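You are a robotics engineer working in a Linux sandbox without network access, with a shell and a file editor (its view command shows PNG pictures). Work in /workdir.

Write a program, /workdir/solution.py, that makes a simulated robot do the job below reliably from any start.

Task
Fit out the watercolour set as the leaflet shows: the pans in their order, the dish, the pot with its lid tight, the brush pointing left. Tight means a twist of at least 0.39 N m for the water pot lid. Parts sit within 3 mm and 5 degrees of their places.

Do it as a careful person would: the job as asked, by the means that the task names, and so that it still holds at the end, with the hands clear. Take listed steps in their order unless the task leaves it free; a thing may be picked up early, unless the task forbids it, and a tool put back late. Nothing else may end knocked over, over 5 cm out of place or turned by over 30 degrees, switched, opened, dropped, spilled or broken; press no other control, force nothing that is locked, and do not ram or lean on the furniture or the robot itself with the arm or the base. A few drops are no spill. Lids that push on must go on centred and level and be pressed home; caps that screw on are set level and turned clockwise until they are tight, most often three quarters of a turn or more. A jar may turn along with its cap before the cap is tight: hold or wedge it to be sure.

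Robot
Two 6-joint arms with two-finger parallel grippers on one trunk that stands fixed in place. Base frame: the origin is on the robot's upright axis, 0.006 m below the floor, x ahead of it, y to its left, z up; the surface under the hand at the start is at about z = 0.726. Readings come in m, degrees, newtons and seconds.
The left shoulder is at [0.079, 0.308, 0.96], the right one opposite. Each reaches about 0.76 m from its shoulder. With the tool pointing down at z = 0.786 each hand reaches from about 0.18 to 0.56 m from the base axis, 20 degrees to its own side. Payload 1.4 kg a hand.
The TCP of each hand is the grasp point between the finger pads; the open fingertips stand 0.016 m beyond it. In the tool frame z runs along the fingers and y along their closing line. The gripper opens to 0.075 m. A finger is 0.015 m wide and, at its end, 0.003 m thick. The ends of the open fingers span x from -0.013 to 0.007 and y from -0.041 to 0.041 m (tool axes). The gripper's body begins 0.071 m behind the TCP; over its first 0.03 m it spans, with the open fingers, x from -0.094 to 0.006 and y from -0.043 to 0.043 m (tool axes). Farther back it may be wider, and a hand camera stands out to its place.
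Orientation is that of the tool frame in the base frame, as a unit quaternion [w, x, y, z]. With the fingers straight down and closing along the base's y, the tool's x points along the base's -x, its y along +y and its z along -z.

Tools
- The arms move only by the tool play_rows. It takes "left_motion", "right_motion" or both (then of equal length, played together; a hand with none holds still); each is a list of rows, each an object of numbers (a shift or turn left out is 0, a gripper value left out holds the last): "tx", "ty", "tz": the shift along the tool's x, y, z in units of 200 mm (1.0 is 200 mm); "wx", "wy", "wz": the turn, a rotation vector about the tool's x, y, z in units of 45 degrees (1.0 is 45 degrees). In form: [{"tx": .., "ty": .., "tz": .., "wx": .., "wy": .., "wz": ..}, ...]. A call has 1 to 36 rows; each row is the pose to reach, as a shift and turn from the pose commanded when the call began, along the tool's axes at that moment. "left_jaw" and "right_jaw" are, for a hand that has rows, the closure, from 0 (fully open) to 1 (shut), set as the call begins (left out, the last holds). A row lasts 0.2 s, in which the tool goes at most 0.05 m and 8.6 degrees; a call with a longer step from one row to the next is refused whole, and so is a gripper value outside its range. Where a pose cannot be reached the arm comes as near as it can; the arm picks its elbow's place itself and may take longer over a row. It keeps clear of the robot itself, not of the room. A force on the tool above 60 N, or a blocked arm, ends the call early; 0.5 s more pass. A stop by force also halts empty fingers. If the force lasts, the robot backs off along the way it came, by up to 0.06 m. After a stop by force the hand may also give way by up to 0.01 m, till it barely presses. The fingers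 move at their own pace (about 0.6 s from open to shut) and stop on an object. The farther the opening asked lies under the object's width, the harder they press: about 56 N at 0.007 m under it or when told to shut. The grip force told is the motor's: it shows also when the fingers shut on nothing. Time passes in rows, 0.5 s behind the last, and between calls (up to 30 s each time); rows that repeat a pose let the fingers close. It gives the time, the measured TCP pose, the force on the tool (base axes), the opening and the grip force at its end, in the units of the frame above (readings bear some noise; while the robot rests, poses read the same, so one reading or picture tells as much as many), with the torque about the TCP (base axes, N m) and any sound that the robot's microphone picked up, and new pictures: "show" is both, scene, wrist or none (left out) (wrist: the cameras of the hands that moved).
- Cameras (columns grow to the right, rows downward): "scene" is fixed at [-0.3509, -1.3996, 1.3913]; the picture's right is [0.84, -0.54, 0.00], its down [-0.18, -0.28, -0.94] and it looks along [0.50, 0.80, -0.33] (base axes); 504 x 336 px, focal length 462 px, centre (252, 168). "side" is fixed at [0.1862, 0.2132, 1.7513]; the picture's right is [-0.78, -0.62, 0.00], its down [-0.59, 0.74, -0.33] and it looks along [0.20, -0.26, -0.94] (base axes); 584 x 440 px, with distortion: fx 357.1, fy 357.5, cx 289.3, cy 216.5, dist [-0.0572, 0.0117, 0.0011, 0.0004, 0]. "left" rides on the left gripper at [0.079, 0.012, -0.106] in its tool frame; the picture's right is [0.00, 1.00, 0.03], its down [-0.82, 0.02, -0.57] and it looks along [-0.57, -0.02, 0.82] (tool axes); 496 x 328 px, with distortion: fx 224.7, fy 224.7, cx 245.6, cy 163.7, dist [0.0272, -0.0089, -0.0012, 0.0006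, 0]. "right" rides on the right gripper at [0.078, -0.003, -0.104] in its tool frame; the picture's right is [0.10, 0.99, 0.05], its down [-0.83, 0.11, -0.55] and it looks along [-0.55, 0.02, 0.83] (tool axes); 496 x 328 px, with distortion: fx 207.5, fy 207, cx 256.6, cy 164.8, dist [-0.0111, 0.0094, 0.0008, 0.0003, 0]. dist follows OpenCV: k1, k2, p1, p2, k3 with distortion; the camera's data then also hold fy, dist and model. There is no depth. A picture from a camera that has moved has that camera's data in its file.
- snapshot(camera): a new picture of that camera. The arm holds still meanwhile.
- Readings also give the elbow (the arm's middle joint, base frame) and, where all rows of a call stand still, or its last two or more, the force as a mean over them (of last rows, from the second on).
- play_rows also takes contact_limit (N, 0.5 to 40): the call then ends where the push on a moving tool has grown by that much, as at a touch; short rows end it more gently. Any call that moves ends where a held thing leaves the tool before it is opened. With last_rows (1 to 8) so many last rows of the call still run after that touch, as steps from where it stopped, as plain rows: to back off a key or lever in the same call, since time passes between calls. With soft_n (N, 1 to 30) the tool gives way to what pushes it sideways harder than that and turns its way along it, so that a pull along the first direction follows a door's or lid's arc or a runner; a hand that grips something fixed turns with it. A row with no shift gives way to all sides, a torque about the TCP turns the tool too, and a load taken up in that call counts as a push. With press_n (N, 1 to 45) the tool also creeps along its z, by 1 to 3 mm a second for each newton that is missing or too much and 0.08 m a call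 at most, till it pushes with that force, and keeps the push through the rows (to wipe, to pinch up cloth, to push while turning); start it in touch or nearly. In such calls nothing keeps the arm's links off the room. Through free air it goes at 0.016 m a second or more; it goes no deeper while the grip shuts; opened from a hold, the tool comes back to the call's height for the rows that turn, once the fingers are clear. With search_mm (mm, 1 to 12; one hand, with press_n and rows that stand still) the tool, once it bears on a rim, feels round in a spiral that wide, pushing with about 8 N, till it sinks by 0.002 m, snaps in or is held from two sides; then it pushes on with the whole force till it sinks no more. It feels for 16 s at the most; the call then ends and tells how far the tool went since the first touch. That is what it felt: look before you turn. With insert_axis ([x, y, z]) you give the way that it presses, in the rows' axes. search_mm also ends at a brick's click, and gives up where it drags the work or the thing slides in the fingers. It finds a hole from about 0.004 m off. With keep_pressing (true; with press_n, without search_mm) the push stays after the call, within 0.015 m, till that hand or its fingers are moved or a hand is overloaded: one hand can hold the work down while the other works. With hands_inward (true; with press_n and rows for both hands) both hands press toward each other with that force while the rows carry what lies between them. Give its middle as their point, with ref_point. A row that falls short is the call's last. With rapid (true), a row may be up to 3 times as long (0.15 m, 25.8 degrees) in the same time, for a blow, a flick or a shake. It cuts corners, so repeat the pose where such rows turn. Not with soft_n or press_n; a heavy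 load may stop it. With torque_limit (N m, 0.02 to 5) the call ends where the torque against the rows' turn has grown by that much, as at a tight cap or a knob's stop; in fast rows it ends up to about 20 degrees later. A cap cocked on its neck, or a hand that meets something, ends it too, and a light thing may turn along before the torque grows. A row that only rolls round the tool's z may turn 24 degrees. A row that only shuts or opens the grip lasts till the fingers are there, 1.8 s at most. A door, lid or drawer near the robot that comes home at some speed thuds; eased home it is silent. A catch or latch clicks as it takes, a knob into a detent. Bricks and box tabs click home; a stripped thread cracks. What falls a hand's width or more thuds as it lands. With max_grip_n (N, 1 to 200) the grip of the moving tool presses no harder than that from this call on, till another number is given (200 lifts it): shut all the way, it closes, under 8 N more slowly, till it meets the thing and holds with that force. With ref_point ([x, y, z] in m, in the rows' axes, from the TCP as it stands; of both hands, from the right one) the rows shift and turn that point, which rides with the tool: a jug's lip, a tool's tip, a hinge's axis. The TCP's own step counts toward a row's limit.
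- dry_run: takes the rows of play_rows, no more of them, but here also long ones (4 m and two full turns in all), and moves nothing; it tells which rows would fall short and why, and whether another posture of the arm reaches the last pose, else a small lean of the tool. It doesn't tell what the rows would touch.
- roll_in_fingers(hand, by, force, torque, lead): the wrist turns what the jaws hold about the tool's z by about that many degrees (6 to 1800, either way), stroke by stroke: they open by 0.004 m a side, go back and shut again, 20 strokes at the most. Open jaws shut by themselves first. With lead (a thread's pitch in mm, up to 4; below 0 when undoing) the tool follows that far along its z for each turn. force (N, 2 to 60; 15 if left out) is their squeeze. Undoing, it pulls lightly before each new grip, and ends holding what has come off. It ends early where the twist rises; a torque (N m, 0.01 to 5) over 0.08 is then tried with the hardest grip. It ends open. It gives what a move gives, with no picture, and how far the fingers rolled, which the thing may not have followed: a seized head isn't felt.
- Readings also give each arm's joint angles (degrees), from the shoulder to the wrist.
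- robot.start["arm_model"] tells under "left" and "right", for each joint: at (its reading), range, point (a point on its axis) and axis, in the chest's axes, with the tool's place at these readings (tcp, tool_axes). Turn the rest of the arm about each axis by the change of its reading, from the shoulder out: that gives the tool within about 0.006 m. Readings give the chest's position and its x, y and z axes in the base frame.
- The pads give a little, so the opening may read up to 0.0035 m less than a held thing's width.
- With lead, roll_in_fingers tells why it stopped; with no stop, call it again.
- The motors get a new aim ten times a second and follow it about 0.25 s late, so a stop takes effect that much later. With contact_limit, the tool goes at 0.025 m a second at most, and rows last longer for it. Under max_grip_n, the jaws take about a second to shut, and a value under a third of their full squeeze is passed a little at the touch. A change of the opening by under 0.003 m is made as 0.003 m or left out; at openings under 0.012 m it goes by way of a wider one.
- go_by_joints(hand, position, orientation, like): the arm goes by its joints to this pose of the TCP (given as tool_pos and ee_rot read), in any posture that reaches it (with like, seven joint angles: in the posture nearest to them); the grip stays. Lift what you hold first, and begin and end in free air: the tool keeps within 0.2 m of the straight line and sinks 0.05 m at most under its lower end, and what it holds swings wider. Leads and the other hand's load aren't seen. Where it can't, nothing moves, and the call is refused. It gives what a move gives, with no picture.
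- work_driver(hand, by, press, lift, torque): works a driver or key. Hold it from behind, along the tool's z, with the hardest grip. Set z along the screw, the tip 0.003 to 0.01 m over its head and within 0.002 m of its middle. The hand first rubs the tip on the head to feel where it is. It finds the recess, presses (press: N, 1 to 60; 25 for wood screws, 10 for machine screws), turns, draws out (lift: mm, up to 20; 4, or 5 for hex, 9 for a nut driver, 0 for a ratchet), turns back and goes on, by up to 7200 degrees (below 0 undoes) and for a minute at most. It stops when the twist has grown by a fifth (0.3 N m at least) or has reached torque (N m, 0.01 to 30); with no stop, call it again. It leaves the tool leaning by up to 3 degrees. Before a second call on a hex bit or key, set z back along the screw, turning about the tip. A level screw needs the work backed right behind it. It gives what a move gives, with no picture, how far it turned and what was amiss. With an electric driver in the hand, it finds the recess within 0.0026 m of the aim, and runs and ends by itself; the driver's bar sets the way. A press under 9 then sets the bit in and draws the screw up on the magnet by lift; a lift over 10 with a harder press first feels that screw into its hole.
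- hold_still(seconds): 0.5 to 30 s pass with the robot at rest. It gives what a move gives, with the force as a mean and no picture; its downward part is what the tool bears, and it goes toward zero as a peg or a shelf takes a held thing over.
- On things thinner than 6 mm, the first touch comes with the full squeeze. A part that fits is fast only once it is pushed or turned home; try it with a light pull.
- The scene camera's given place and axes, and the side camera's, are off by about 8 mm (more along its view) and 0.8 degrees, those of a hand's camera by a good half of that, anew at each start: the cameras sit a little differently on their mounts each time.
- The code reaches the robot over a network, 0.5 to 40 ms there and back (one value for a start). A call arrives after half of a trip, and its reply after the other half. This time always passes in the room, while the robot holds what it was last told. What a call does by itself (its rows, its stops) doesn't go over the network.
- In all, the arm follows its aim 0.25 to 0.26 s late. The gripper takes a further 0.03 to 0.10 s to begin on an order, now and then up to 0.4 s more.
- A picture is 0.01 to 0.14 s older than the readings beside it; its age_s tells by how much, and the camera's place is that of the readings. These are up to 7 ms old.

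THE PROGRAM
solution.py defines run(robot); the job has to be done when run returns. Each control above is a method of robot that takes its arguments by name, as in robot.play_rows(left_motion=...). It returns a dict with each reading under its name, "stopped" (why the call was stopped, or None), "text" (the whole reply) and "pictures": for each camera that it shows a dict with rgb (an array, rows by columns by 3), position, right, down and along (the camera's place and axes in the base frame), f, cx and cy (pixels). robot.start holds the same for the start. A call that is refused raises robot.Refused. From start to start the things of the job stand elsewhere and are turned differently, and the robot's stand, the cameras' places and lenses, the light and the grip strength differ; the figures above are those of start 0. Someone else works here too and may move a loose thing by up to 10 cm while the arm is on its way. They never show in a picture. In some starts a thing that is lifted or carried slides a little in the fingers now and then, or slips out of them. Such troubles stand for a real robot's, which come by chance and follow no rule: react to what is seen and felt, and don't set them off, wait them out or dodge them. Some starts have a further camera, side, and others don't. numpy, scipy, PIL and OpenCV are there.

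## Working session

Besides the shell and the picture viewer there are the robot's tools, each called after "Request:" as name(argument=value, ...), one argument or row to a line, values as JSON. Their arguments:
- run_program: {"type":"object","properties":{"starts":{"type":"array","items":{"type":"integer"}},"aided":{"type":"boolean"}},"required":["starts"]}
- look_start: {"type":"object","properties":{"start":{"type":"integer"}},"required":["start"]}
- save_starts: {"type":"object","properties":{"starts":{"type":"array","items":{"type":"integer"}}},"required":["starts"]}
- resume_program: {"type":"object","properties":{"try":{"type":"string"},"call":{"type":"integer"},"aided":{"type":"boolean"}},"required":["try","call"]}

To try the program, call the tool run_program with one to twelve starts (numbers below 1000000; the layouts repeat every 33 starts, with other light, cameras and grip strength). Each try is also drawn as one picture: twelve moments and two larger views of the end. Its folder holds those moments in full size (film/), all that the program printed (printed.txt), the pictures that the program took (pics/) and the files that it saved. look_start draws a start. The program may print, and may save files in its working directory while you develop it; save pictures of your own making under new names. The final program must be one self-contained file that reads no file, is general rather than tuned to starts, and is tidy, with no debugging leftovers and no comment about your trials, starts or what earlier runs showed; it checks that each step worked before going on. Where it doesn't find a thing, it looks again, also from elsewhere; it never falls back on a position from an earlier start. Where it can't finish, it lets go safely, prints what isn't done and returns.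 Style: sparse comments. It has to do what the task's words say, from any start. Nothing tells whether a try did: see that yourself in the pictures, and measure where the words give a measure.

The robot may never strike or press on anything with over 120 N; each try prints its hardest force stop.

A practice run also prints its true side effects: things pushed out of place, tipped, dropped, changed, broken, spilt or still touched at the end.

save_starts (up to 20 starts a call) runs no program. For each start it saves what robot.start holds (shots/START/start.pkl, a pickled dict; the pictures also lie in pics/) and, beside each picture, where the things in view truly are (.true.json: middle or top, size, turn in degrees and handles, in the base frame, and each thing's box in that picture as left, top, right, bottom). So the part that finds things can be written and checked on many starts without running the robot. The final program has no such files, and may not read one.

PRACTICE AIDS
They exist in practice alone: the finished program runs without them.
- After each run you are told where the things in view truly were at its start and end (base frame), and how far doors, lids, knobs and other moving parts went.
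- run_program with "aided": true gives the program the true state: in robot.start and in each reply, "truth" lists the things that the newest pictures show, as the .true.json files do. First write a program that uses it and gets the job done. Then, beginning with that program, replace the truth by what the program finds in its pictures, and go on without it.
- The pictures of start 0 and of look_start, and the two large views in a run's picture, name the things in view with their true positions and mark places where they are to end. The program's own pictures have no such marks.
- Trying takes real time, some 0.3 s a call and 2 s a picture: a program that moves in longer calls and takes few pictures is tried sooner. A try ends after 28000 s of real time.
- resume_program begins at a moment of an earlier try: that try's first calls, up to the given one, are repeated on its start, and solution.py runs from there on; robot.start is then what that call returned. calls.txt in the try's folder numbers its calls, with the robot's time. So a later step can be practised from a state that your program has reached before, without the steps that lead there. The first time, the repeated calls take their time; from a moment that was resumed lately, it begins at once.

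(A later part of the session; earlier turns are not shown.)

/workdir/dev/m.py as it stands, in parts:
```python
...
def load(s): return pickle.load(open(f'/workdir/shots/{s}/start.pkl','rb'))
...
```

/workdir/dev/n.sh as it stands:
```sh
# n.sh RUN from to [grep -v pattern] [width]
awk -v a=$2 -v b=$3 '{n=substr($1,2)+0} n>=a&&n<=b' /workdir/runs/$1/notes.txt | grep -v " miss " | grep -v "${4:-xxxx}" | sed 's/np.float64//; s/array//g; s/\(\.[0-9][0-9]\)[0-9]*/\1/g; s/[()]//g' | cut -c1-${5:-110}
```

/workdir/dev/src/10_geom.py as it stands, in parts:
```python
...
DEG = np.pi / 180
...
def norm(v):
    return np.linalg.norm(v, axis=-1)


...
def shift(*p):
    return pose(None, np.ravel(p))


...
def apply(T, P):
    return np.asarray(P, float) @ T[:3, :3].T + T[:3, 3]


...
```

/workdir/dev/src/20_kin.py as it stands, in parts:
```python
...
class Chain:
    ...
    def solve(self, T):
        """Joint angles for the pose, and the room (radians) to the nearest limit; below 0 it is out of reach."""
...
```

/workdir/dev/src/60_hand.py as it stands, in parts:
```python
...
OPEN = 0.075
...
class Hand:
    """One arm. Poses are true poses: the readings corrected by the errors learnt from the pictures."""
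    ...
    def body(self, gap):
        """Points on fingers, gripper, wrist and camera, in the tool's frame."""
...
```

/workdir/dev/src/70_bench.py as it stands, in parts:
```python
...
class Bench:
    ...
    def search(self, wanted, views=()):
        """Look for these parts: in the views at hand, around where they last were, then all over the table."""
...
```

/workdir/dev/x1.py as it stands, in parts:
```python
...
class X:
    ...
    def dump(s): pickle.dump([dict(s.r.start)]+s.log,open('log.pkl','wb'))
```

Request:
run_program(
  starts=[1,2,3,4,6,13,14,15,16,17],
  aided=true,
)

```text
start 1: the program ran to its end; ended at 759 s after 668 calls; force stops 0; side effects: none; picture: runs/024_start1/film.png
truly, at the start (base frame, m): walnut paint holder middle [0.335, -0.125, 0.745], turned -88.0 degrees; yellow paint pan middle [0.56, 0.079, 0.737], turned -107.0 degrees; orange paint pan middle [0.41, 0.249, 0.729], turned -175.0 degrees; red paint pan middle [0.494, 0.005, 0.737], turned 90.0 degrees; purple paint pan middle [0.307, 0.07, 0.729], turned 17.0 degrees; blue paint pan middle [0.57, 0.009, 0.737], turned -125.0 degrees; green paint pan middle [0.478, 0.18, 0.737], turned -145.0 degrees; brown paint pan middle [0.399, 0.147, 0.734], turned -59.0 degrees; black paint pan middle [0.497, 0.086, 0.737], turned -50.0 degrees; mixing dish middle [0.362, -0.333, 0.739], turned -116.0 degrees; water pot middle [0.295, -0.422, 0.745], turned 32.0 degrees; red paint brush middle [0.547, -0.384, 0.745], turned -100.0 degrees; water pot lid middle [0.45, -0.408, 0.736], turned 64.0 degrees; watercolour work board middle [0.487, -0.149, 0.733], turned -100.0 degrees; watercolour leaflet middle [0.716, -0.267, 0.844], turned -97.0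 degrees
truly, at the end (base frame, m): walnut paint holder middle [0.335, -0.125, 0.745], turned -88.0 degrees; yellow paint pan middle [0.37, -0.015, 0.755], turned -88.0 degrees; orange paint pan middle [0.437, 0.216, 0.739], turned 103.0 degrees; red paint pan middle [0.372, -0.084, 0.758], turned 79.0 degrees; purple paint pan middle [0.339, 0.078, 0.729], turned 35.0 degrees; blue paint pan middle [0.57, 0.009, 0.737], turned -125.0 degrees; green paint pan middle [0.478, 0.179, 0.737], turned -145.0 degrees; brown paint pan middle [0.399, 0.147, 0.734], turned -59.0 degrees; black paint pan middle [0.497, 0.086, 0.737], turned -50.0 degrees; mixing dish middle [0.358, -0.162, 0.759], turned -77.0 degrees; water pot middle [0.275, -0.337, 0.743], turned -24.0 degrees; red paint brush middle [0.284, -0.155, 0.752], turned -88.0 degrees; water pot lid middle [0.33, -0.205, 0.756], turned -45.0 degrees; watercolour work board middle [0.487, -0.149, 0.733], turned -100.0 degrees; small blue t-shirt middle [0.483, -0.626, 0.756], its own corners (two of the hem, then the upper outer ends) [[0.416, -0.613, 0.723], [0.472, -0.622, 0.723], [0.496, -0.723, 0.723], [0.44, -0.535, 0.727]], the middle of its top edge [0.573, -0.646, 0.723], 21% lying open; watercolour leaflet middle [0.716, -0.267, 0.844], turned -97.0 degrees

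start 2: the program ran to its end; ended at 665 s after 578 calls; force stops 0; side effects: paints orange was dropped, not set down; picture: runs/024_start2/film.png
truly, at the start (base frame, m): walnut paint holder middle [0.442, -0.15, 0.754], turned 168.0 degrees; yellow paint pan middle [0.621, 0.227, 0.741], turned -168.0 degrees; orange paint pan middle [0.515, 0.247, 0.735], turned -76.0 degrees; red paint pan middle [0.567, 0.12, 0.744], turned -14.0 degrees; purple paint pan middle [0.673, 0.094, 0.744], turned 90.0 degrees; blue paint pan middle [0.693, 0.044, 0.744], turned 134.0 degrees; green paint pan middle [0.528, 0.074, 0.744], turned 161.0 degrees; brown paint pan middle [0.626, 0.121, 0.744], turned 159.0 degrees; black paint pan middle [0.583, 0.048, 0.744], turned 170.0 degrees; mixing dish middle [0.389, -0.326, 0.742], turned 179.0 degrees; water pot middle [0.409, -0.401, 0.761], turned -54.0 degrees; red paint brush middle [0.628, -0.366, 0.752], turned 78.0 degrees; water pot lid middle [0.52, -0.362, 0.743], turned -36.0 degrees; watercolour work board middle [0.577, -0.124, 0.74], turned -102.0 degrees; small blue t-shirt middle [0.554, -0.6, 0.763], its own corners (two of the hem, then the upper outer ends) [[0.487, -0.585, 0.73], [0.542, -0.596, 0.73], [0.563, -0.698, 0.73], [0.514, -0.508, 0.734]], the middle of its top edge [0.643, -0.624, 0.73], 21% lying open
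truly, at the end (base frame, m): walnut paint holder middle [0.443, -0.15, 0.754], turned 168.0 degrees; yellow paint pan middle [0.537, -0.13, 0.765], turned 22.0 degrees; orange paint pan middle [0.513, 0.002, 0.744], turned -59.0 degrees; red paint pan middle [0.541, 0.12, 0.744], turned -24.0 degrees; purple paint pan middle [0.673, 0.094, 0.744], turned 90.0 degrees; blue paint pan middle [0.693, 0.044, 0.744], turned 134.0 degrees; green paint pan middle [0.527, 0.071, 0.744], turned 160.0 degrees; brown paint pan middle [0.626, 0.121, 0.744], turned 159.0 degrees; black paint pan middle [0.583, 0.048, 0.744], turned 170.0 degrees; mixing dish middle [0.492, -0.166, 0.767], turned -154.0 degrees; water pot middle [0.462, -0.368, 0.761], turned -55.0 degrees; red paint brush middle [0.439, -0.257, 0.743], turned 170.0 degrees; water pot lid middle [0.446, -0.187, 0.764], turned -48.0 degrees; watercolour work board middle [0.577, -0.124, 0.74], turned -102.0 degrees; watercolour leaflet middle [0.805, -0.229, 0.858], turned -103.0 degrees

start 3: the program ran to its end; ended at 535 s after 430 calls; force stops 0; side effects: paints dish was dropped, not set down; picture: runs/024_start3/film.png
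truly, at the start (base frame, m): walnut paint holder middle [0.447, -0.086, 0.745], turned -180.0 degrees; yellow paint pan middle [0.632, 0.231, 0.735], turned 78.0 degrees; orange paint pan middle [0.502, 0.294, 0.726], turned 90.0 degrees; red paint pan middle [0.716, 0.198, 0.735], turned 64.0 degrees; purple paint pan middle [0.672, 0.065, 0.735], turned -131.0 degrees; blue paint pan middle [0.579, 0.158, 0.735], turned 107.0 degrees; green paint pan middle [0.514, 0.097, 0.735], turned 118.0 degrees; brown paint pan middle [0.508, 0.166, 0.735], turned -122.0 degrees; black paint pan middle [0.589, 0.106, 0.735], turned -137.0 degrees; mixing dish middle [0.404, -0.247, 0.736], turned 113.0 degrees; water pot middle [0.398, -0.365, 0.751], turned -120.0 degrees; red paint brush middle [0.594, -0.312, 0.743], turned -104.0 degrees; water pot lid middle [0.511, -0.32, 0.734], turned 129.0 degrees; watercolour work board middle [0.551, -0.075, 0.731], turned -104.0 degrees; watercolour leaflet middle [0.775, -0.177, 0.851], turned -105.0 degrees; small blue t-shirt middle [0.513, -0.55, 0.754], its own corners (two of the hem, then the upper outer ends) [[0.447, -0.533, 0.721], [0.502, -0.546, 0.721], [0.519, -0.648, 0.721], [0.476, -0.456, 0.725]], the middle of its top edge [0.601, -0.577, 0.721], 21% lying open
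truly, at the end (base frame, m): walnut paint holder middle [0.447, -0.085, 0.745], turned -179.0 degrees; yellow paint pan middle [0.632, 0.231, 0.735], turned 78.0 degrees; orange paint pan middle [0.502, 0.294, 0.726], turned 90.0 degrees; red paint pan middle [0.67, 0.11, 0.735], turned 63.0 degrees; purple paint pan middle [0.672, 0.065, 0.735], turned -131.0 degrees; blue paint pan middle [0.579, 0.158, 0.735], turned 107.0 degrees; green paint pan middle [0.514, 0.097, 0.735], turned 118.0 degrees; brown paint pan middle [0.508, 0.166, 0.735], turned -122.0 degrees; black paint pan middle [0.589, 0.106, 0.735], turned -137.0 degrees; mixing dish middle [0.421, -0.197, 0.736], turned 43.0 degrees; water pot middle [0.388, -0.11, 0.772], turned 88.0 degrees; red paint brush middle [0.434, -0.025, 0.76], turned -169.0 degrees; water pot lid middle [0.396, -0.067, 0.754], turned 176.0 degrees; orange tea towel middle [0.868, 0.149, 0.744], its own corners [[0.856, 0.119, 0.72], [0.863, 0.183, 0.72], [0.851, 0.179, 0.742], [0.884, 0.121, 0.72]], 23% lying open; watercolour work board middle [0.551, -0.075, 0.731], turned -104.0 degrees; small blue t-shirt middle [0.513, -0.55, 0.754], its own corners (two of the hem, then the upper outer ends) [[0.447, -0.533, 0.721], [0.502, -0.546, 0.721], [0.519, -0.648, 0.721], [0.476, -0.456, 0.725]], the middle of its top edge [0.601, -0.577, 0.721], 21% lying open

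start 4: the program ran to its end; ended at 582 s after 533 calls; force stops 0; side effects: paints dish was dropped, not set down; picture: runs/024_start4/film.png
truly, at the start (base frame, m): walnut paint holder middle [0.432, -0.092, 0.736], turned 81.0 degrees; yellow paint pan middle [0.571, 0.28, 0.717], turned 97.0 degrees; orange paint pan middle [0.376, 0.277, 0.717], turned -90.0 degrees; red paint pan middle [0.571, 0.065, 0.726], turned -136.0 degrees; purple paint pan middle [0.591, 0.189, 0.726], turned -63.0 degrees; blue paint pan middle [0.405, 0.17, 0.726], turned -51.0 degrees; green paint pan middle [0.51, 0.149, 0.726], turned -68.0 degrees; brown paint pan middle [0.401, 0.095, 0.726], turned -177.0 degrees; black paint pan middle [0.507, 0.081, 0.726], turned 154.0 degrees; mixing dish middle [0.376, -0.325, 0.727], turned 108.0 degrees; water pot middle [0.44, -0.409, 0.743], turned 57.0 degrees; red paint brush middle [0.593, -0.323, 0.734], turned 88.0 degrees; water pot lid middle [0.508, -0.388, 0.725], turned 16.0 degrees; watercolour work board middle [0.499, -0.093, 0.722], turned -92.0 degrees; watercolour leaflet middle [0.733, -0.212, 0.833], turned -93.0 degrees
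truly, at the end (base frame, m): walnut paint holder middle [0.433, -0.093, 0.736], turned 81.0 degrees; yellow paint pan middle [0.571, 0.28, 0.717], turned 97.0 degrees; orange paint pan middle [0.376, 0.277, 0.717], turned -90.0 degrees; red paint pan middle [0.571, 0.065, 0.726], turned -136.0 degrees; purple paint pan middle [0.591, 0.189, 0.726], turned -63.0 degrees; blue paint pan middle [0.405, 0.17, 0.726], turned -51.0 degrees; green paint pan middle [0.51, 0.149, 0.726], turned -68.0 degrees; brown paint pan middle [0.401, 0.095, 0.726], turned -177.0 degrees; black paint pan middle [0.507, 0.081, 0.726], turned 154.0 degrees; mixing dish middle [0.408, -0.171, 0.749], turned -79.0 degrees; water pot middle [0.452, -0.092, 0.764], turned 73.0 degrees; red paint brush middle [0.593, -0.323, 0.734], turned 88.0 degrees; water pot lid middle [0.459, -0.043, 0.744], turned 95.0 degrees; orange tea towel middle [0.759, 0.201, 0.734], its own corners [[0.754, 0.169, 0.711], [0.748, 0.233, 0.711], [0.737, 0.226, 0.733], [0.781, 0.177, 0.711]], 23% lying open; watercolour work board middle [0.499, -0.093, 0.722], turned -92.0 degrees; small blue t-shirt middle [0.562, -0.558, 0.744], its own corners (two of the hem, then the upper outer ends) [[0.494, -0.555, 0.712], [0.55, -0.556, 0.711], [0.589, -0.652, 0.711], [0.506, -0.474, 0.716]], the middle of its top edge [0.654, -0.565, 0.712], 21% lying open

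start 6: the program ran to its end; ended at 620 s after 533 calls; force stops 0; side effects: the hand isn't clear of paints orange; paints dish was dropped, not set down; picture: runs/024_start6/film.png
truly, at the start (base frame, m): walnut paint holder middle [0.497, -0.059, 0.756], turned -168.0 degrees; yellow paint pan middle [0.425, 0.139, 0.745], turned 144.0 degrees; orange paint pan middle [0.398, 0.232, 0.745], turned -43.0 degrees; red paint pan middle [0.612, 0.104, 0.745], turned -28.0 degrees; purple paint pan middle [0.519, 0.11, 0.745], turned -90.0 degrees; blue paint pan middle [0.57, 0.159, 0.745], turned -43.0 degrees; green paint pan middle [0.531, 0.253, 0.745], turned -34.0 degrees; brown paint pan middle [0.561, 0.209, 0.745], turned -67.0 degrees; black paint pan middle [0.466, 0.067, 0.745], turned 154.0 degrees; mixing dish middle [0.467, -0.313, 0.744], turned -101.0 degrees; water pot middle [0.567, -0.408, 0.763], turned -12.0 degrees; red paint brush middle [0.714, -0.291, 0.754], turned 101.0 degrees; water pot lid middle [0.649, -0.318, 0.744], turned -94.0 degrees; watercolour work board middle [0.567, -0.081, 0.741], turned -79.0 degrees
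truly, at the end (base frame, m): walnut paint holder middle [0.497, -0.059, 0.756], turned -168.0 degrees; yellow paint pan middle [0.382, 0.124, 0.742], turned 162.0 degrees; orange paint pan middle [0.366, 0.162, 0.751], turned -29.0 degrees; red paint pan middle [0.374, 0.074, 0.736], turned -47.0 degrees; purple paint pan middle [0.465, 0.121, 0.752], turned -172.0 degrees; blue paint pan middle [0.57, 0.159, 0.745], turned -43.0 degrees; green paint pan middle [0.531, 0.253, 0.745], turned -34.0 degrees; brown paint pan middle [0.561, 0.209, 0.745], turned -67.0 degrees; black paint pan middle [0.466, 0.066, 0.745], turned 154.0 degrees; mixing dish middle [0.511, -0.238, 0.747], turned -71.0 degrees; water pot middle [0.587, -0.188, 0.76], turned -79.0 degrees; red paint brush middle [0.519, -0.034, 0.766], turned 175.0 degrees; water pot lid middle [0.522, -0.102, 0.766], turned -111.0 degrees; watercolour work board middle [0.567, -0.081, 0.741], turned -79.0 degrees; orange tea towel middle [0.76, 0.255, 0.753], its own corners [[0.763, 0.223, 0.73], [0.742, 0.284, 0.73], [0.733, 0.275, 0.752], [0.787, 0.236, 0.73]], 23% lying open

start 13: the program ran to its end; ended at 695 s after 683 calls; force stops 0; side effects: none; picture: runs/024_start13/film.png
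truly, at the start (base frame, m): walnut paint holder middle [0.375, -0.161, 0.756], turned -12.0 degrees; yellow paint pan middle [0.613, 0.039, 0.746], turned 40.0 degrees; orange paint pan middle [0.404, 0.28, 0.737], turned -8.0 degrees; red paint pan middle [0.57, 0.185, 0.746], turned 75.0 degrees; purple paint pan middle [0.514, 0.038, 0.746], turned -105.0 degrees; blue paint pan middle [0.603, 0.129, 0.746], turned 24.0 degrees; green paint pan middle [0.481, 0.169, 0.746], turned 123.0 degrees; brown paint pan middle [0.389, 0.179, 0.737], turned -20.0 degrees; black paint pan middle [0.412, 0.037, 0.746], turned 179.0 degrees; mixing dish middle [0.35, -0.349, 0.748], turned -101.0 degrees; water pot middle [0.198, -0.402, 0.754], turned 81.0 degrees; red paint brush middle [0.571, -0.38, 0.754], turned 83.0 degrees; water pot lid middle [0.481, -0.37, 0.745], turned -93.0 degrees; watercolour work board middle [0.499, -0.138, 0.742], turned -97.0 degrees; watercolour leaflet middle [0.737, -0.229, 0.861], turned -97.0 degrees
truly, at the end (base frame, m): walnut paint holder middle [0.375, -0.161, 0.756], turned -12.0 degrees; yellow paint pan middle [0.404, -0.017, 0.746], turned 43.0 degrees; orange paint pan middle [0.324, -0.071, 0.767], turned -16.0 degrees; red paint pan middle [0.448, -0.007, 0.752], turned 173.0 degrees; purple paint pan middle [0.478, -0.03, 0.746], turned -105.0 degrees; blue paint pan middle [0.603, 0.129, 0.746], turned 24.0 degrees; green paint pan middle [0.481, 0.169, 0.746], turned 123.0 degrees; brown paint pan middle [0.388, 0.179, 0.737], turned -19.0 degrees; black paint pan middle [0.412, 0.037, 0.746], turned 179.0 degrees; mixing dish middle [0.359, -0.28, 0.748], turned -62.0 degrees; water pot middle [0.198, -0.402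, 0.754], turned 81.0 degrees; red paint brush middle [0.487, -0.322, 0.745], turned 42.0 degrees; water pot lid middle [0.455, -0.295, 0.745], turned -55.0 degrees; watercolour work board middle [0.499, -0.138, 0.742], turned -97.0 degrees; small blue t-shirt middle [0.513, -0.614, 0.764], its own corners (two of the hem, then the upper outer ends) [[0.446, -0.605, 0.731], [0.502, -0.611, 0.731], [0.53, -0.711, 0.731], [0.466, -0.525, 0.735]], the middle of its top edge [0.604, -0.631, 0.731], 21% lying open; watercolour leaflet middle [0.737, -0.229, 0.861], turned -97.0 degrees

start 14: the program ran to its end; ended at 754 s after 662 calls; force stops 0; side effects: paints red was dropped, not set down; picture: runs/024_start14/film.png
truly, at the start (base frame, m): walnut paint holder middle [0.429, 0.032, 0.744], turned -98.0 degrees; yellow paint pan middle [0.474, 0.223, 0.734], turned 36.0 degrees; orange paint pan middle [0.631, 0.203, 0.734], turned 158.0 degrees; red paint pan middle [0.572, 0.215, 0.734], turned -12.0 degrees; purple paint pan middle [0.569, 0.287, 0.734], turned -28.0 degrees; blue paint pan middle [0.641, 0.282, 0.734], turned 22.0 degrees; green paint pan middle [0.561, 0.368, 0.734], turned -106.0 degrees; brown paint pan middle [0.354, 0.256, 0.726], turned 137.0 degrees; black paint pan middle [0.465, 0.358, 0.734], turned 166.0 degrees; mixing dish middle [0.455, -0.201, 0.736], turned -166.0 degrees; water pot middle [0.465, -0.285, 0.752], turned 177.0 degrees; red paint brush middle [0.663, -0.18, 0.743], turned -92.0 degrees; water pot lid middle [0.538, -0.204, 0.734], turned 44.0 degrees; watercolour work board middle [0.569, 0.05, 0.73], turned -92.0 degrees
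truly, at the end (base frame, m): walnut paint holder middle [0.428, 0.032, 0.744], turned -98.0 degrees; yellow paint pan middle [0.483, 0.195, 0.749], turned -164.0 degrees; orange paint pan middle [0.634, 0.203, 0.734], turned 165.0 degrees; red paint pan middle [0.555, 0.195, 0.734], turned -15.0 degrees; purple paint pan middle [0.452, 0.061, 0.756], turned 8.0 degrees; blue paint pan middle [0.641, 0.282, 0.734], turned 22.0 degrees; green paint pan middle [0.561, 0.368, 0.734], turned -106.0 degrees; brown paint pan middle [0.354, 0.256, 0.726], turned 137.0 degrees; black paint pan middle [0.465, 0.358, 0.734], turned 166.0 degrees; mixing dish middle [0.457, 0.006, 0.759], turned -140.0 degrees; water pot middle [0.377, -0.159, 0.74], turned -62.0 degrees; red paint brush middle [0.296, 0.072, 0.725], turned -77.0 degrees; water pot lid middle [0.424, -0.054, 0.754], turned -25.0 degrees; watercolour work board middle [0.57, 0.05, 0.73], turned -92.0 degrees; orange tea towel middle [0.832, 0.335, 0.743], its own corners [[0.827, 0.303, 0.72], [0.821, 0.367, 0.72], [0.81, 0.361, 0.741], [0.854, 0.311, 0.72]], 23% lying open; watercolour leaflet middle [0.817, -0.041, 0.844], turned -91.0 degrees

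start 15: the program ran to its end; ended at 751 s after 540 calls; force stops 0; side effects: none; picture: runs/024_start15/film.png
truly, at the start (base frame, m): walnut paint holder middle [0.461, 0.058, 0.746], turned -86.0 degrees; yellow paint pan middle [0.452, 0.396, 0.735], turned -66.0 degrees; orange paint pan middle [0.314, 0.428, 0.726], turned 162.0 degrees; red paint pan middle [0.36, 0.223, 0.735], turned 102.0 degrees; purple paint pan middle [0.45, 0.263, 0.735], turned 73.0 degrees; blue paint pan middle [0.464, 0.334, 0.735], turned -90.0 degrees; green paint pan middle [0.567, 0.255, 0.735], turned 76.0 degrees; brown paint pan middle [0.559, 0.315, 0.735], turned 66.0 degrees; black paint pan middle [0.373, 0.286, 0.735], turned -8.0 degrees; mixing dish middle [0.405, -0.176, 0.737], turned 83.0 degrees; water pot middle [0.311, -0.229, 0.744], turned 140.0 degrees; red paint brush middle [0.623, -0.139, 0.743], turned 96.0 degrees; water pot lid middle [0.582, -0.185, 0.734], turned -147.0 degrees; watercolour work board middle [0.498, 0.08, 0.731], turned -84.0 degrees
truly, at the end (base frame, m): walnut paint holder middle [0.461, 0.058, 0.746], turned -86.0 degrees; yellow paint pan middle [0.505, 0.241, 0.735], turned -79.0 degrees; orange paint pan middle [0.507, 0.136, 0.762], turned 121.0 degrees; red paint pan middle [0.473, 0.126, 0.757], turned -17.0 degrees; purple paint pan middle [0.454, 0.217, 0.745], turned -8.0 degrees; blue paint pan middle [0.464, 0.336, 0.735], turned -90.0 degrees; green paint pan middle [0.567, 0.255, 0.735], turned 76.0 degrees; brown paint pan middle [0.559, 0.315, 0.735], turned 66.0 degrees; black paint pan middle [0.373, 0.286, 0.735], turned -8.0 degrees; mixing dish middle [0.441, -0.098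, 0.749], turned 120.0 degrees; water pot middle [0.452, 0.0, 0.765], turned 129.0 degrees; red paint brush middle [0.401, 0.031, 0.761], turned -96.0 degrees; water pot lid middle [0.517, -0.145, 0.734], turned 168.0 degrees; watercolour work board middle [0.498, 0.08, 0.731], turned -84.0 degrees; orange tea towel middle [0.721, 0.398, 0.743], its own corners [[0.72, 0.365, 0.72], [0.705, 0.427, 0.72], [0.695, 0.42, 0.742], [0.745, 0.376, 0.72]], 23% lying open; watercolour leaflet middle [0.746, 0.051, 0.846], turned -84.0 degrees

start 16: the program ran to its end; ended at 825 s after 804 calls; force stops 0; side effects: none; picture: runs/024_start16/film.png
truly, at the start (base frame, m): walnut paint holder middle [0.405, 0.043, 0.751], turned -18.0 degrees; yellow paint pan middle [0.565, 0.318, 0.741], turned -163.0 degrees; orange paint pan middle [0.321, 0.412, 0.733], turned 104.0 degrees; red paint pan middle [0.383, 0.282, 0.741], turned 4.0 degrees; purple paint pan middle [0.293, 0.237, 0.733], turned 147.0 degrees; blue paint pan middle [0.495, 0.361, 0.741], turned 23.0 degrees; green paint pan middle [0.447, 0.228, 0.741], turned 36.0 degrees; brown paint pan middle [0.475, 0.302, 0.741], turned -166.0 degrees; black paint pan middle [0.523, 0.262, 0.741], turned -36.0 degrees; mixing dish middle [0.492, -0.13, 0.743], turned -168.0 degrees; water pot middle [0.343, -0.262, 0.749], turned -36.0 degrees; red paint brush middle [0.639, -0.129, 0.749], turned -81.0 degrees; water pot lid middle [0.581, -0.171, 0.74], turned 173.0 degrees; watercolour work board middle [0.509, 0.07, 0.737], turned -81.0 degrees; watercolour leaflet middle [0.747, 0.048, 0.853], turned -80.0 degrees
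truly, at the end (base frame, m): walnut paint holder middle [0.405, 0.042, 0.751], turned -18.0 degrees; yellow paint pan middle [0.44, 0.161, 0.741], turned -178.0 degrees; orange paint pan middle [0.371, 0.203, 0.741], turned 21.0 degrees; red paint pan middle [0.376, 0.103, 0.756], turned -18.0 degrees; purple paint pan middle [0.41, 0.099, 0.762], turned 168.0 degrees; blue paint pan middle [0.495, 0.361, 0.741], turned 23.0 degrees; green paint pan middle [0.447, 0.228, 0.741], turned 36.0 degrees; brown paint pan middle [0.475, 0.302, 0.741], turned -166.0 degrees; black paint pan middle [0.523, 0.262, 0.741], turned -36.0 degrees; mixing dish middle [0.402, -0.083, 0.74], turned -101.0 degrees; water pot middle [0.326, -0.292, 0.747], turned -39.0 degrees; red paint brush middle [0.604, -0.043, 0.74], turned -78.0 degrees; water pot lid middle [0.449, -0.006, 0.761], turned 38.0 degrees; watercolour work board middle [0.509, 0.07, 0.737], turned -81.0 degrees; watercolour leaflet middle [0.747, 0.048, 0.853], turned -80.0 degrees; orange tea towel middle [0.713, 0.4, 0.75], its own corners [[0.714, 0.368, 0.727], [0.695, 0.429, 0.727], [0.686, 0.421, 0.749], [0.738, 0.38, 0.727]], 23% lying open

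start 17: the program ran to its end; ended at 869 s after 790 calls; force stops 0; side effects: paints orange was dropped, not set down; picture: runs/024_start17/film.png
truly, at the start (base frame, m): walnut paint holder middle [0.458, -0.148, 0.751], turned 30.0 degrees; yellow paint pan middle [0.597, 0.22, 0.737], turned -109.0 degrees; orange paint pan middle [0.342, 0.209, 0.732], turned 143.0 degrees; red paint pan middle [0.467, 0.117, 0.741], turned 131.0 degrees; purple paint pan middle [0.384, 0.035, 0.732], turned -131.0 degrees; blue paint pan middle [0.633, 0.046, 0.741], turned 132.0 degrees; green paint pan middle [0.577, 0.101, 0.741], turned 78.0 degrees; brown paint pan middle [0.639, 0.128, 0.741], turned -95.0 degrees; black paint pan middle [0.535, 0.055, 0.741], turned 101.0 degrees; mixing dish middle [0.444, -0.358, 0.742], turned 143.0 degrees; water pot middle [0.456, -0.473, 0.749], turned -125.0 degrees; red paint brush middle [0.633, -0.336, 0.749], turned 86.0 degrees; water pot lid middle [0.513, -0.396, 0.74], turned 157.0 degrees; watercolour work board middle [0.552, -0.111, 0.737], turned -94.0 degrees
truly, at the end (base frame, m): walnut paint holder middle [0.459, -0.149, 0.751], turned 30.0 degrees; yellow paint pan middle [0.52, 0.023, 0.741], turned -119.0 degrees; orange paint pan middle [0.413, 0.071, 0.732], turned 88.0 degrees; red paint pan middle [0.39, -0.113, 0.761], turned -154.0 degrees; purple paint pan middle [0.422, -0.115, 0.755], turned -150.0 degrees; blue paint pan middle [0.634, 0.046, 0.741], turned 132.0 degrees; green paint pan middle [0.578, 0.101, 0.741], turned 78.0 degrees; brown paint pan middle [0.639, 0.128, 0.741], turned -94.0 degrees; black paint pan middle [0.538, 0.059, 0.741], turned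 99.0 degrees; mixing dish middle [0.441, -0.363, 0.742], turned 144.0 degrees; water pot middle [0.433, -0.286, 0.754], turned 111.0 degrees; red paint brush middle [0.604, -0.31, 0.739], turned 91.0 degrees; water pot lid middle [0.505, -0.171, 0.76], turned 2.0 degrees; watercolour work board middle [0.553, -0.112, 0.737], turned -94.0 degrees; watercolour leaflet middle [0.792, -0.188, 0.849], turned -95.0 degrees; orange tea towel middle [0.827, 0.163, 0.75], its own corners [[0.82, 0.131, 0.726], [0.817, 0.195, 0.726], [0.805, 0.189, 0.748], [0.847, 0.137, 0.726]], 23% lying open
```

```bash
cd /workdir/dev && for s in 1 2 3 4 6 13 14 15 16 17; do echo "s$s: $(grep -E "DROP|TROUBLE" ../runs/024_start$s/notes.txt | sed -E 's/ DROP / /; s/ pan//; s/\(\[.*\], ([0-9]+)\)/t\1/; s/\.[0-9]+//; s/TROUBLE (the )?/!/' | cut -c1-36 | tr '\n' ';')"; done; python3 - <<'E'
import pickle
o=pickle.load(open('/workdir/runs/024_start1/dry.pkl','rb'))
for x in o[:3]: print(str(x[2])[:700]); print()
E
```

```text
s1: #48 brush 59 t143;#57 !brush is out of reach;#63 lid 63 t4;#69 lid 71 t4;#75 pot 68 t90;#85 dish 62 t0;#91 dish 67 t4;#98 purple 48 t180;#108 red 48 t4;#114 red 53 t4;#122 orange 43 t79;#134 yellow 47 t0;#140 yellow 53 t8;
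s2: #45 brush 67 t30;#51 brush 67 t90;#57 lid 67 t4;#63 lid 63 t4;#67 !fingers missed the pot;#73 dish 63 t0;#79 dish 68 t0;#79 !no way to bring the purple to i;#85 red 42 t0;#91 red 50 t0;#99 orange 41 t0;#105 orange 68 t0;#111 yellow 48 t0;#117 yellow 70 t0;
s3: #45 brush 51 t30;#51 brush 63 t19;#57 lid 69 t0;#63 lid 85 t43;#72 pot 64 t0;#78 pot 62 t0;#84 dish 95 t0;#90 dish 92 t0;#91 !purple isn't where it was;#92 !red isn't where it was;#93 !orange isn't where it was;#94 !yellow isn't where it was;
s4: #40 !brush isn't where it was;#46 lid 84 t0;#52 lid 85 t33;#63 pot 63 t0;#69 pot 59 t0;#75 dish 94 t0;#81 dish 99 t0;#82 !purple isn't where it was;#83 !red isn't where it was;#84 !orange isn't where it was;#85 !yellow isn't where it was;
s6: #46 brush 67 t64;#52 brush 61 t62;#57 lid 40 t0;#65 lid 65 t0;#70 pot 59 t0;#75 pot 57 t90;#84 dish 76 t0;#89 dish 77 t0;#94 purple 47 t90;#104 red 50 t13;#113 orange 42 t90;#122 yellow 45 t16;
s13: #45 brush 61 t4;#54 brush 56 t0;#61 lid 35 t0;#67 lid 59 t0;#69 !pot isn't where it was;#75 dish 64 t0;#81 dish 66 t0;#85 !fingers missed the purple;#91 red 44 t90;#100 orange 34 t0;#105 orange 54 t0;#111 yellow 58 t180;
s14: #47 brush 59 t4;#56 brush 63 t108;#62 lid 49 t0;#68 lid 71 t4;#73 pot 64 t90;#82 dish 61 t0;#87 dish 66 t4;#93 purple 76 t4;#98 purple 72 t4;#103 red 75 t0;#108 red 75 t0;#113 orange 58 t0;#118 orange 58 t0;#123 yellow 54 t0;#128 yellow 53 t90;
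s15: #45 brush 61 t4;#55 brush 67 t48;#61 lid 37 t0;#68 lid 33 t0;#73 pot 70 t0;#79 pot 62 t76;#89 dish 95 t34;#100 purple 48 t0;#106 purple 51 t34;#116 red 56 t0;#122 red 53 t0;#128 orange 71 t0;#134 orange 66 t33;#145 yellow 60 t0;#151 yellow 56 t0;
s16: #48 brush 58 t31;#56 !brush is out of reach;#62 lid 47 t0;#68 lid 76 t0;#74 !right hand: stopped in row 5 (r;#82 dish 58 t0;#88 dish 57 t48;#97 purple 53 t0;#103 purple 53 t0;#109 red 53 t8;#117 red 64 t0;#123 orange 31 t0;#129 orange 46 t0;#135 yellow 75 t0;#141 yellow 50 t0;
s17: #46 brush 40 t93;#56 !brush is out of reach;#63 lid 65 t0;#69 lid 81 t0;#75 pot 57 t91;#79 !dish isn't where it was;#85 purple 51 t0;#91 purple 53 t16;#100 red 65 t0;#107 red 60 t0;#113 orange 70 t0;#126 orange 56 t0;#135 yellow 60 t0;#146 yellow 57 t0;
{'stopped': None, 'text': "left hand would fall short: row 21, 22, 23, 24, 25, 26, 27, 28, 29, 30, 31, 32, 33, 34, 35 (row 21: the arm would meet the robot's body; short by 0.007 m and 0.0 degrees; no clear posture reaches the last pose from here)", 'left hand would fall short': "row 21, 22, 23, 24, 25, 26, 27, 28, 29, 30, 31, 32, 33, 34, 35 (row 21: the arm would meet the robot's body; short by 0.007 m and 0.0 degrees; no clear posture reaches the last pose from here)", 'truth': [{'name': 'walnut paint holder', 'centre': [0.335, -0.125, 0.745], 'size': [0.264, 0.166, 0.034], 'yaw': -88.0, 'tilt': 4, 'foot_top_z': [0.722, 0.769]}, {'name': 'yellow paint pan', 'centre': [0.56, 0.079, 0.737], 

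{'stopped': None, 'text': "right hand would fall short: row 24, 25, 26, 27, 28, 29, 30, 31, 32, 33, 34, 35 (row 24: the arm would meet the robot's body; short by 0.004 m and 0.0 degrees; no clear posture reaches the last pose from here)", 'right hand would fall short': "row 24, 25, 26, 27, 28, 29, 30, 31, 32, 33, 34, 35 (row 24: the arm would meet the robot's body; short by 0.004 m and 0.0 degrees; no clear posture reaches the last pose from here)", 'truth': [{'name': 'walnut paint holder', 'centre': [0.335, -0.125, 0.745], 'size': [0.264, 0.166, 0.034], 'yaw': -88.0, 'tilt': 4, 'foot_top_z': [0.722, 0.769]}, {'name': 'yellow paint pan', 'centre': [0.56, 0.079, 0.737], 'size': [0.026, 0.042,

{'stopped': None, 'text': "left hand would fall short: row 22, 23, 24, 25, 26, 27, 28, 29, 30, 31, 32, 33, 34, 35 (row 22: the arm would meet the robot's body; short by 0.005 m and 0.0 degrees; no clear posture reaches the last pose from here)", 'left hand would fall short': "row 22, 23, 24, 25, 26, 27, 28, 29, 30, 31, 32, 33, 34, 35 (row 22: the arm would meet the robot's body; short by 0.005 m and 0.0 degrees; no clear posture reaches the last pose from here)", 'truth': [{'name': 'walnut paint holder', 'centre': [0.335, -0.125, 0.745], 'size': [0.264, 0.166, 0.034], 'yaw': -88.0, 'tilt': 4, 'foot_top_z': [0.722, 0.769]}, {'name': 'yellow paint pan', 'centre': [0.56, 0.079, 0.737], 'size': 
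```

```bash
cd /workdir/dev && cat > t.py <<'E'
from m import *
D=[]
for s in (1,2,3,4,6,13,14,15,16,17):
    st=load(s)
    class R: start=st
    H={h:Hand(R,h) for h in('left','right')}
    for h,reads,rep in pickle.load(open('/workdir/runs/024_start%d/dry.pkl'%s,'rb')):
        txt=rep if isinstance(rep,str) else rep['text']
        g=re.search(r"\(row (\d+): the arm would meet the robot's body; short by ([\d.]+)",txt)
        if not g or g[1]=='1': continue
        T=shift(float(g[2]),0,0)@reads[int(g[1])-1]; hand=H[h]; B=hand.body(OPEN); P=apply(T,B)
        low=P[:,2]<hand.chain.base[2]-0.06; i=np.argmin(np.where(low,P[:,0],9))
        d=norm(P[:,:2]-hand.chain.base[:2]); j=d.argmin()
        D.append((h,T,hand.chain.solve(T)[0]/DEG,P[i],B[i],d[j],B[j],P[j],hand))
print(len(D),D[0][-1].chain.base)
pickle.dump([(d[0],d[1]) for d in D],open('/tmp/dry.pkl','wb'))
X=np.array([[d[3][0],d[5]] for d in D])
print(np.histogram(X[:,0],np.arange(0.1,0.25,0.01)))
for d in sorted(D,key=lambda d:-d[3][0])[:60:2]: print(d[0][0],(d[1][:3,3]*1000).round(),d[2].round(),(d[3]*1000).round(),(d[4]*1000).round(),round(d[5]*1000),(d[6]*1000).round())
E
python3 t.py | sed 's/\. / /g; s/\.\]/]/g; s/  */ /g'; sh n.sh 024_start16 69 74 holder 130
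```

```text
317 [0.06 0.3 0.919]
(array([ 1, 1, 6, 3, 11, 27, 243, 8, 6, 1, 2, 2, 2, 0]), array([0.1 , 0.11, 0.12, 0.13, 0.14, 0.15, 0.16, 0.17, 0.18, 0.19, 0.2 , 0.21, 0.22, 0.23, 0.24]))
r [ 240 -289 828] [ 10 -6 147 32 98 6] [ 227 -232 855] [ 7 54 -35] 68 [ 101 0 -110]
l [244 233 841] [ -3 -26 163 15 65 10] [214 306 855] [ 7 59 -53] 50 [ 94 32 -115]
r [ 232 -201 849] [ 23 -16 149 29 81 -3] [ 206 -167 854] [ 7 43 -2] 72 [ 95 11 -115]
l [204 264 813] [ 14 6 143 40 92 8] [191 226 796] [ 7 -40 16] 65 [ 99 21 -114]
r [ 232 -281 791] [ 19 -6 159 13 103 -4] [ 188 -220 837] [ 7 60 -64] 43 [ 103 11 -115]
r [275 -83 839] [ 57 3 141 17 97 -85] [185 -98 857] [-59 57 -44] 202 [ -8 38 -195]
l [196 331 830] [ -1 7 140 47 101 4] [184 373 824] [ 7 40 16] 65 [ 102 1 -114]
l [216 389 850] [-41 -7 143 40 79 5] [176 419 856] [ 7 46 -17] 67 [ 99 20 -115]
l [202 390 856] [-30 -6 140 46 92 1] [175 422 853] [ 7 42 4] 65 [ 103 -7 -114]
l [ 234 -168 803] [ 68 54 66 49 74 -56] [ 171 -162 851] [-47 -54 -35] 422 [ 106 -16 -114]
l [243 159 812] [ 46 0 146 22 89 -55] [170 119 853] [-59 -57 -44] 164 [ -8 -38 -195]
l [244 -19 826] [ 69 23 115 24 105 -15] [170 -13 854] [ 7 -59 -53] 231 [ 106 -16 -114]
r [289 -74 752] [ 41 27 129 8 91 35] [170 -87 839] [ 98 11 -111] 210 [ 95 -28 -108]
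r [ 246 -251 839] [ 35 -30 165 16 105 -37] [ 169 -238 856] [ 7 59 -53] 82 [ -8 38 -195]
r [ 203 -307 768] [ -6 4 157 16 93 21] [ 169 -354 833] [ 7 -60 -64] 45 [ 96 -26 -115]
r [236 9 812] [ 67 32 103 40 99 -19] [169 6 854] [ 7 59 -53] 254 [ 95 11 -115]
l [244 371 788] [-39 -2 159 9 80 48] [168 368 832] [ 7 60 -64] 113 [ 83 31 -126]
r [ 216 -185 785] [ 45 28 126 45 94 -27] [ 168 -158 843] [ 7 59 -53] 147 [ 104 13 -114]
r [ 231 -217 810] [ 42 5 144 32 98 -42] [ 168 -211 858] [ 7 59 -53] 137 [ 89 15 -121]
r [ 211 -184 763] [ 45 34 125 44 88 -44] [168 -76 805] [-95 59 -53] 153 [ 7 40 16]
r [ 214 -146 796] [ 55 48 101 69 105 7] [168 -87 823] [ 7 59 -53] 197 [ 94 14 -99]
l [212 314 773] [ -4 13 146 34 77 -73] [168 310 830] [ 7 -57 -44] 108 [ 7 -57 -44]
l [215 -31 830] [ 66 21 114 26 96 16] [168 -53 852] [ 7 -50 -26] 233 [ 100 24 -114]
r [209 72 852] [ 71 32 93 51 83 -74] [168 49 855] [-21 43 -2] 337 [ 7 60 -64]
r [ 222 -256 757] [ 14 12 152 25 104 94] [ 168 -246 814] [ 7 -59 -53] 117 [-27 -59 -53]
r [239 135 743] [ 67 58 73 41 81 -34] [168 202 818] [-95 59 -53] 368 [ 103 11 -115]
l [213 337 788] [ 7 9 149 31 97 -49] [168 303 843] [ 7 -59 -53] 107 [ 7 -59 -53]
l [230 251 792] [ 18 -3 154 26 77 -77] [167 209 858] [-61 -59 -53] 115 [ 7 -60 -64]
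l [ 228 -149 833] [73 47 73 45 99 -5] [ 167 -149 855] [ 7 -54 -35] 347 [ 104 -11 -115]
l [ 270 -168 745] [ 69 51 92 8 89 -43] [ 167 -199 816] [-95 -60 -64] 398 [ -8 -38 -195]
#69 pot 1 0.99 99 [10.07 6.82 2.39 -0. -0. 0. ] loose 0.02 1.61
#69 plan pot 0.00 0.00 0.00 0.00 right pitch 10 width 40.8 False
#70 pot 1 0.99 100 [-0.31 1.42 -0.06 -0. 0. -0. ] loose 0.00 0.65
#71 pot 1 0.99 102 [ 0.97 0.7 -0.54 0. -0. 0. ] loose 0.01 0.52
#71 reach 35 [ 3.42 0.9 0.86 0.28 -0.55 -0.14]
#72 pot 1 0.99 102 [-0.04 -0.6 -0.41 0. -0. -0. ] loose 0.00 0.46
#72 reach 35 [ 0.09 -0.32 -0.89 0.29 0.27 -0.02]
#73 pot 0.88 0.86 93 [ 1.08 -1.26 -1.17 0. -0. -0. ] loose 0.02 0.94
#73 reach 0 [ 2.04 -1.1 0.52 -0.12 -0.36 -0.4 ]
#73 gap 39.3 40.8
#74 pot 0.83 0.76 82 [ 1.42 -1.02 -0.23 -0. -0. -0. ] loose 0.00 1.3
#74 CALL 370 play_rows stopped in row 5 right hand: the held thing left the tool; the commanded pose is now the measured one 
#74 TROUBLE right hand: stopped in row 5 right hand: the held thing left the tool; the commanded pose is now the measured one
```

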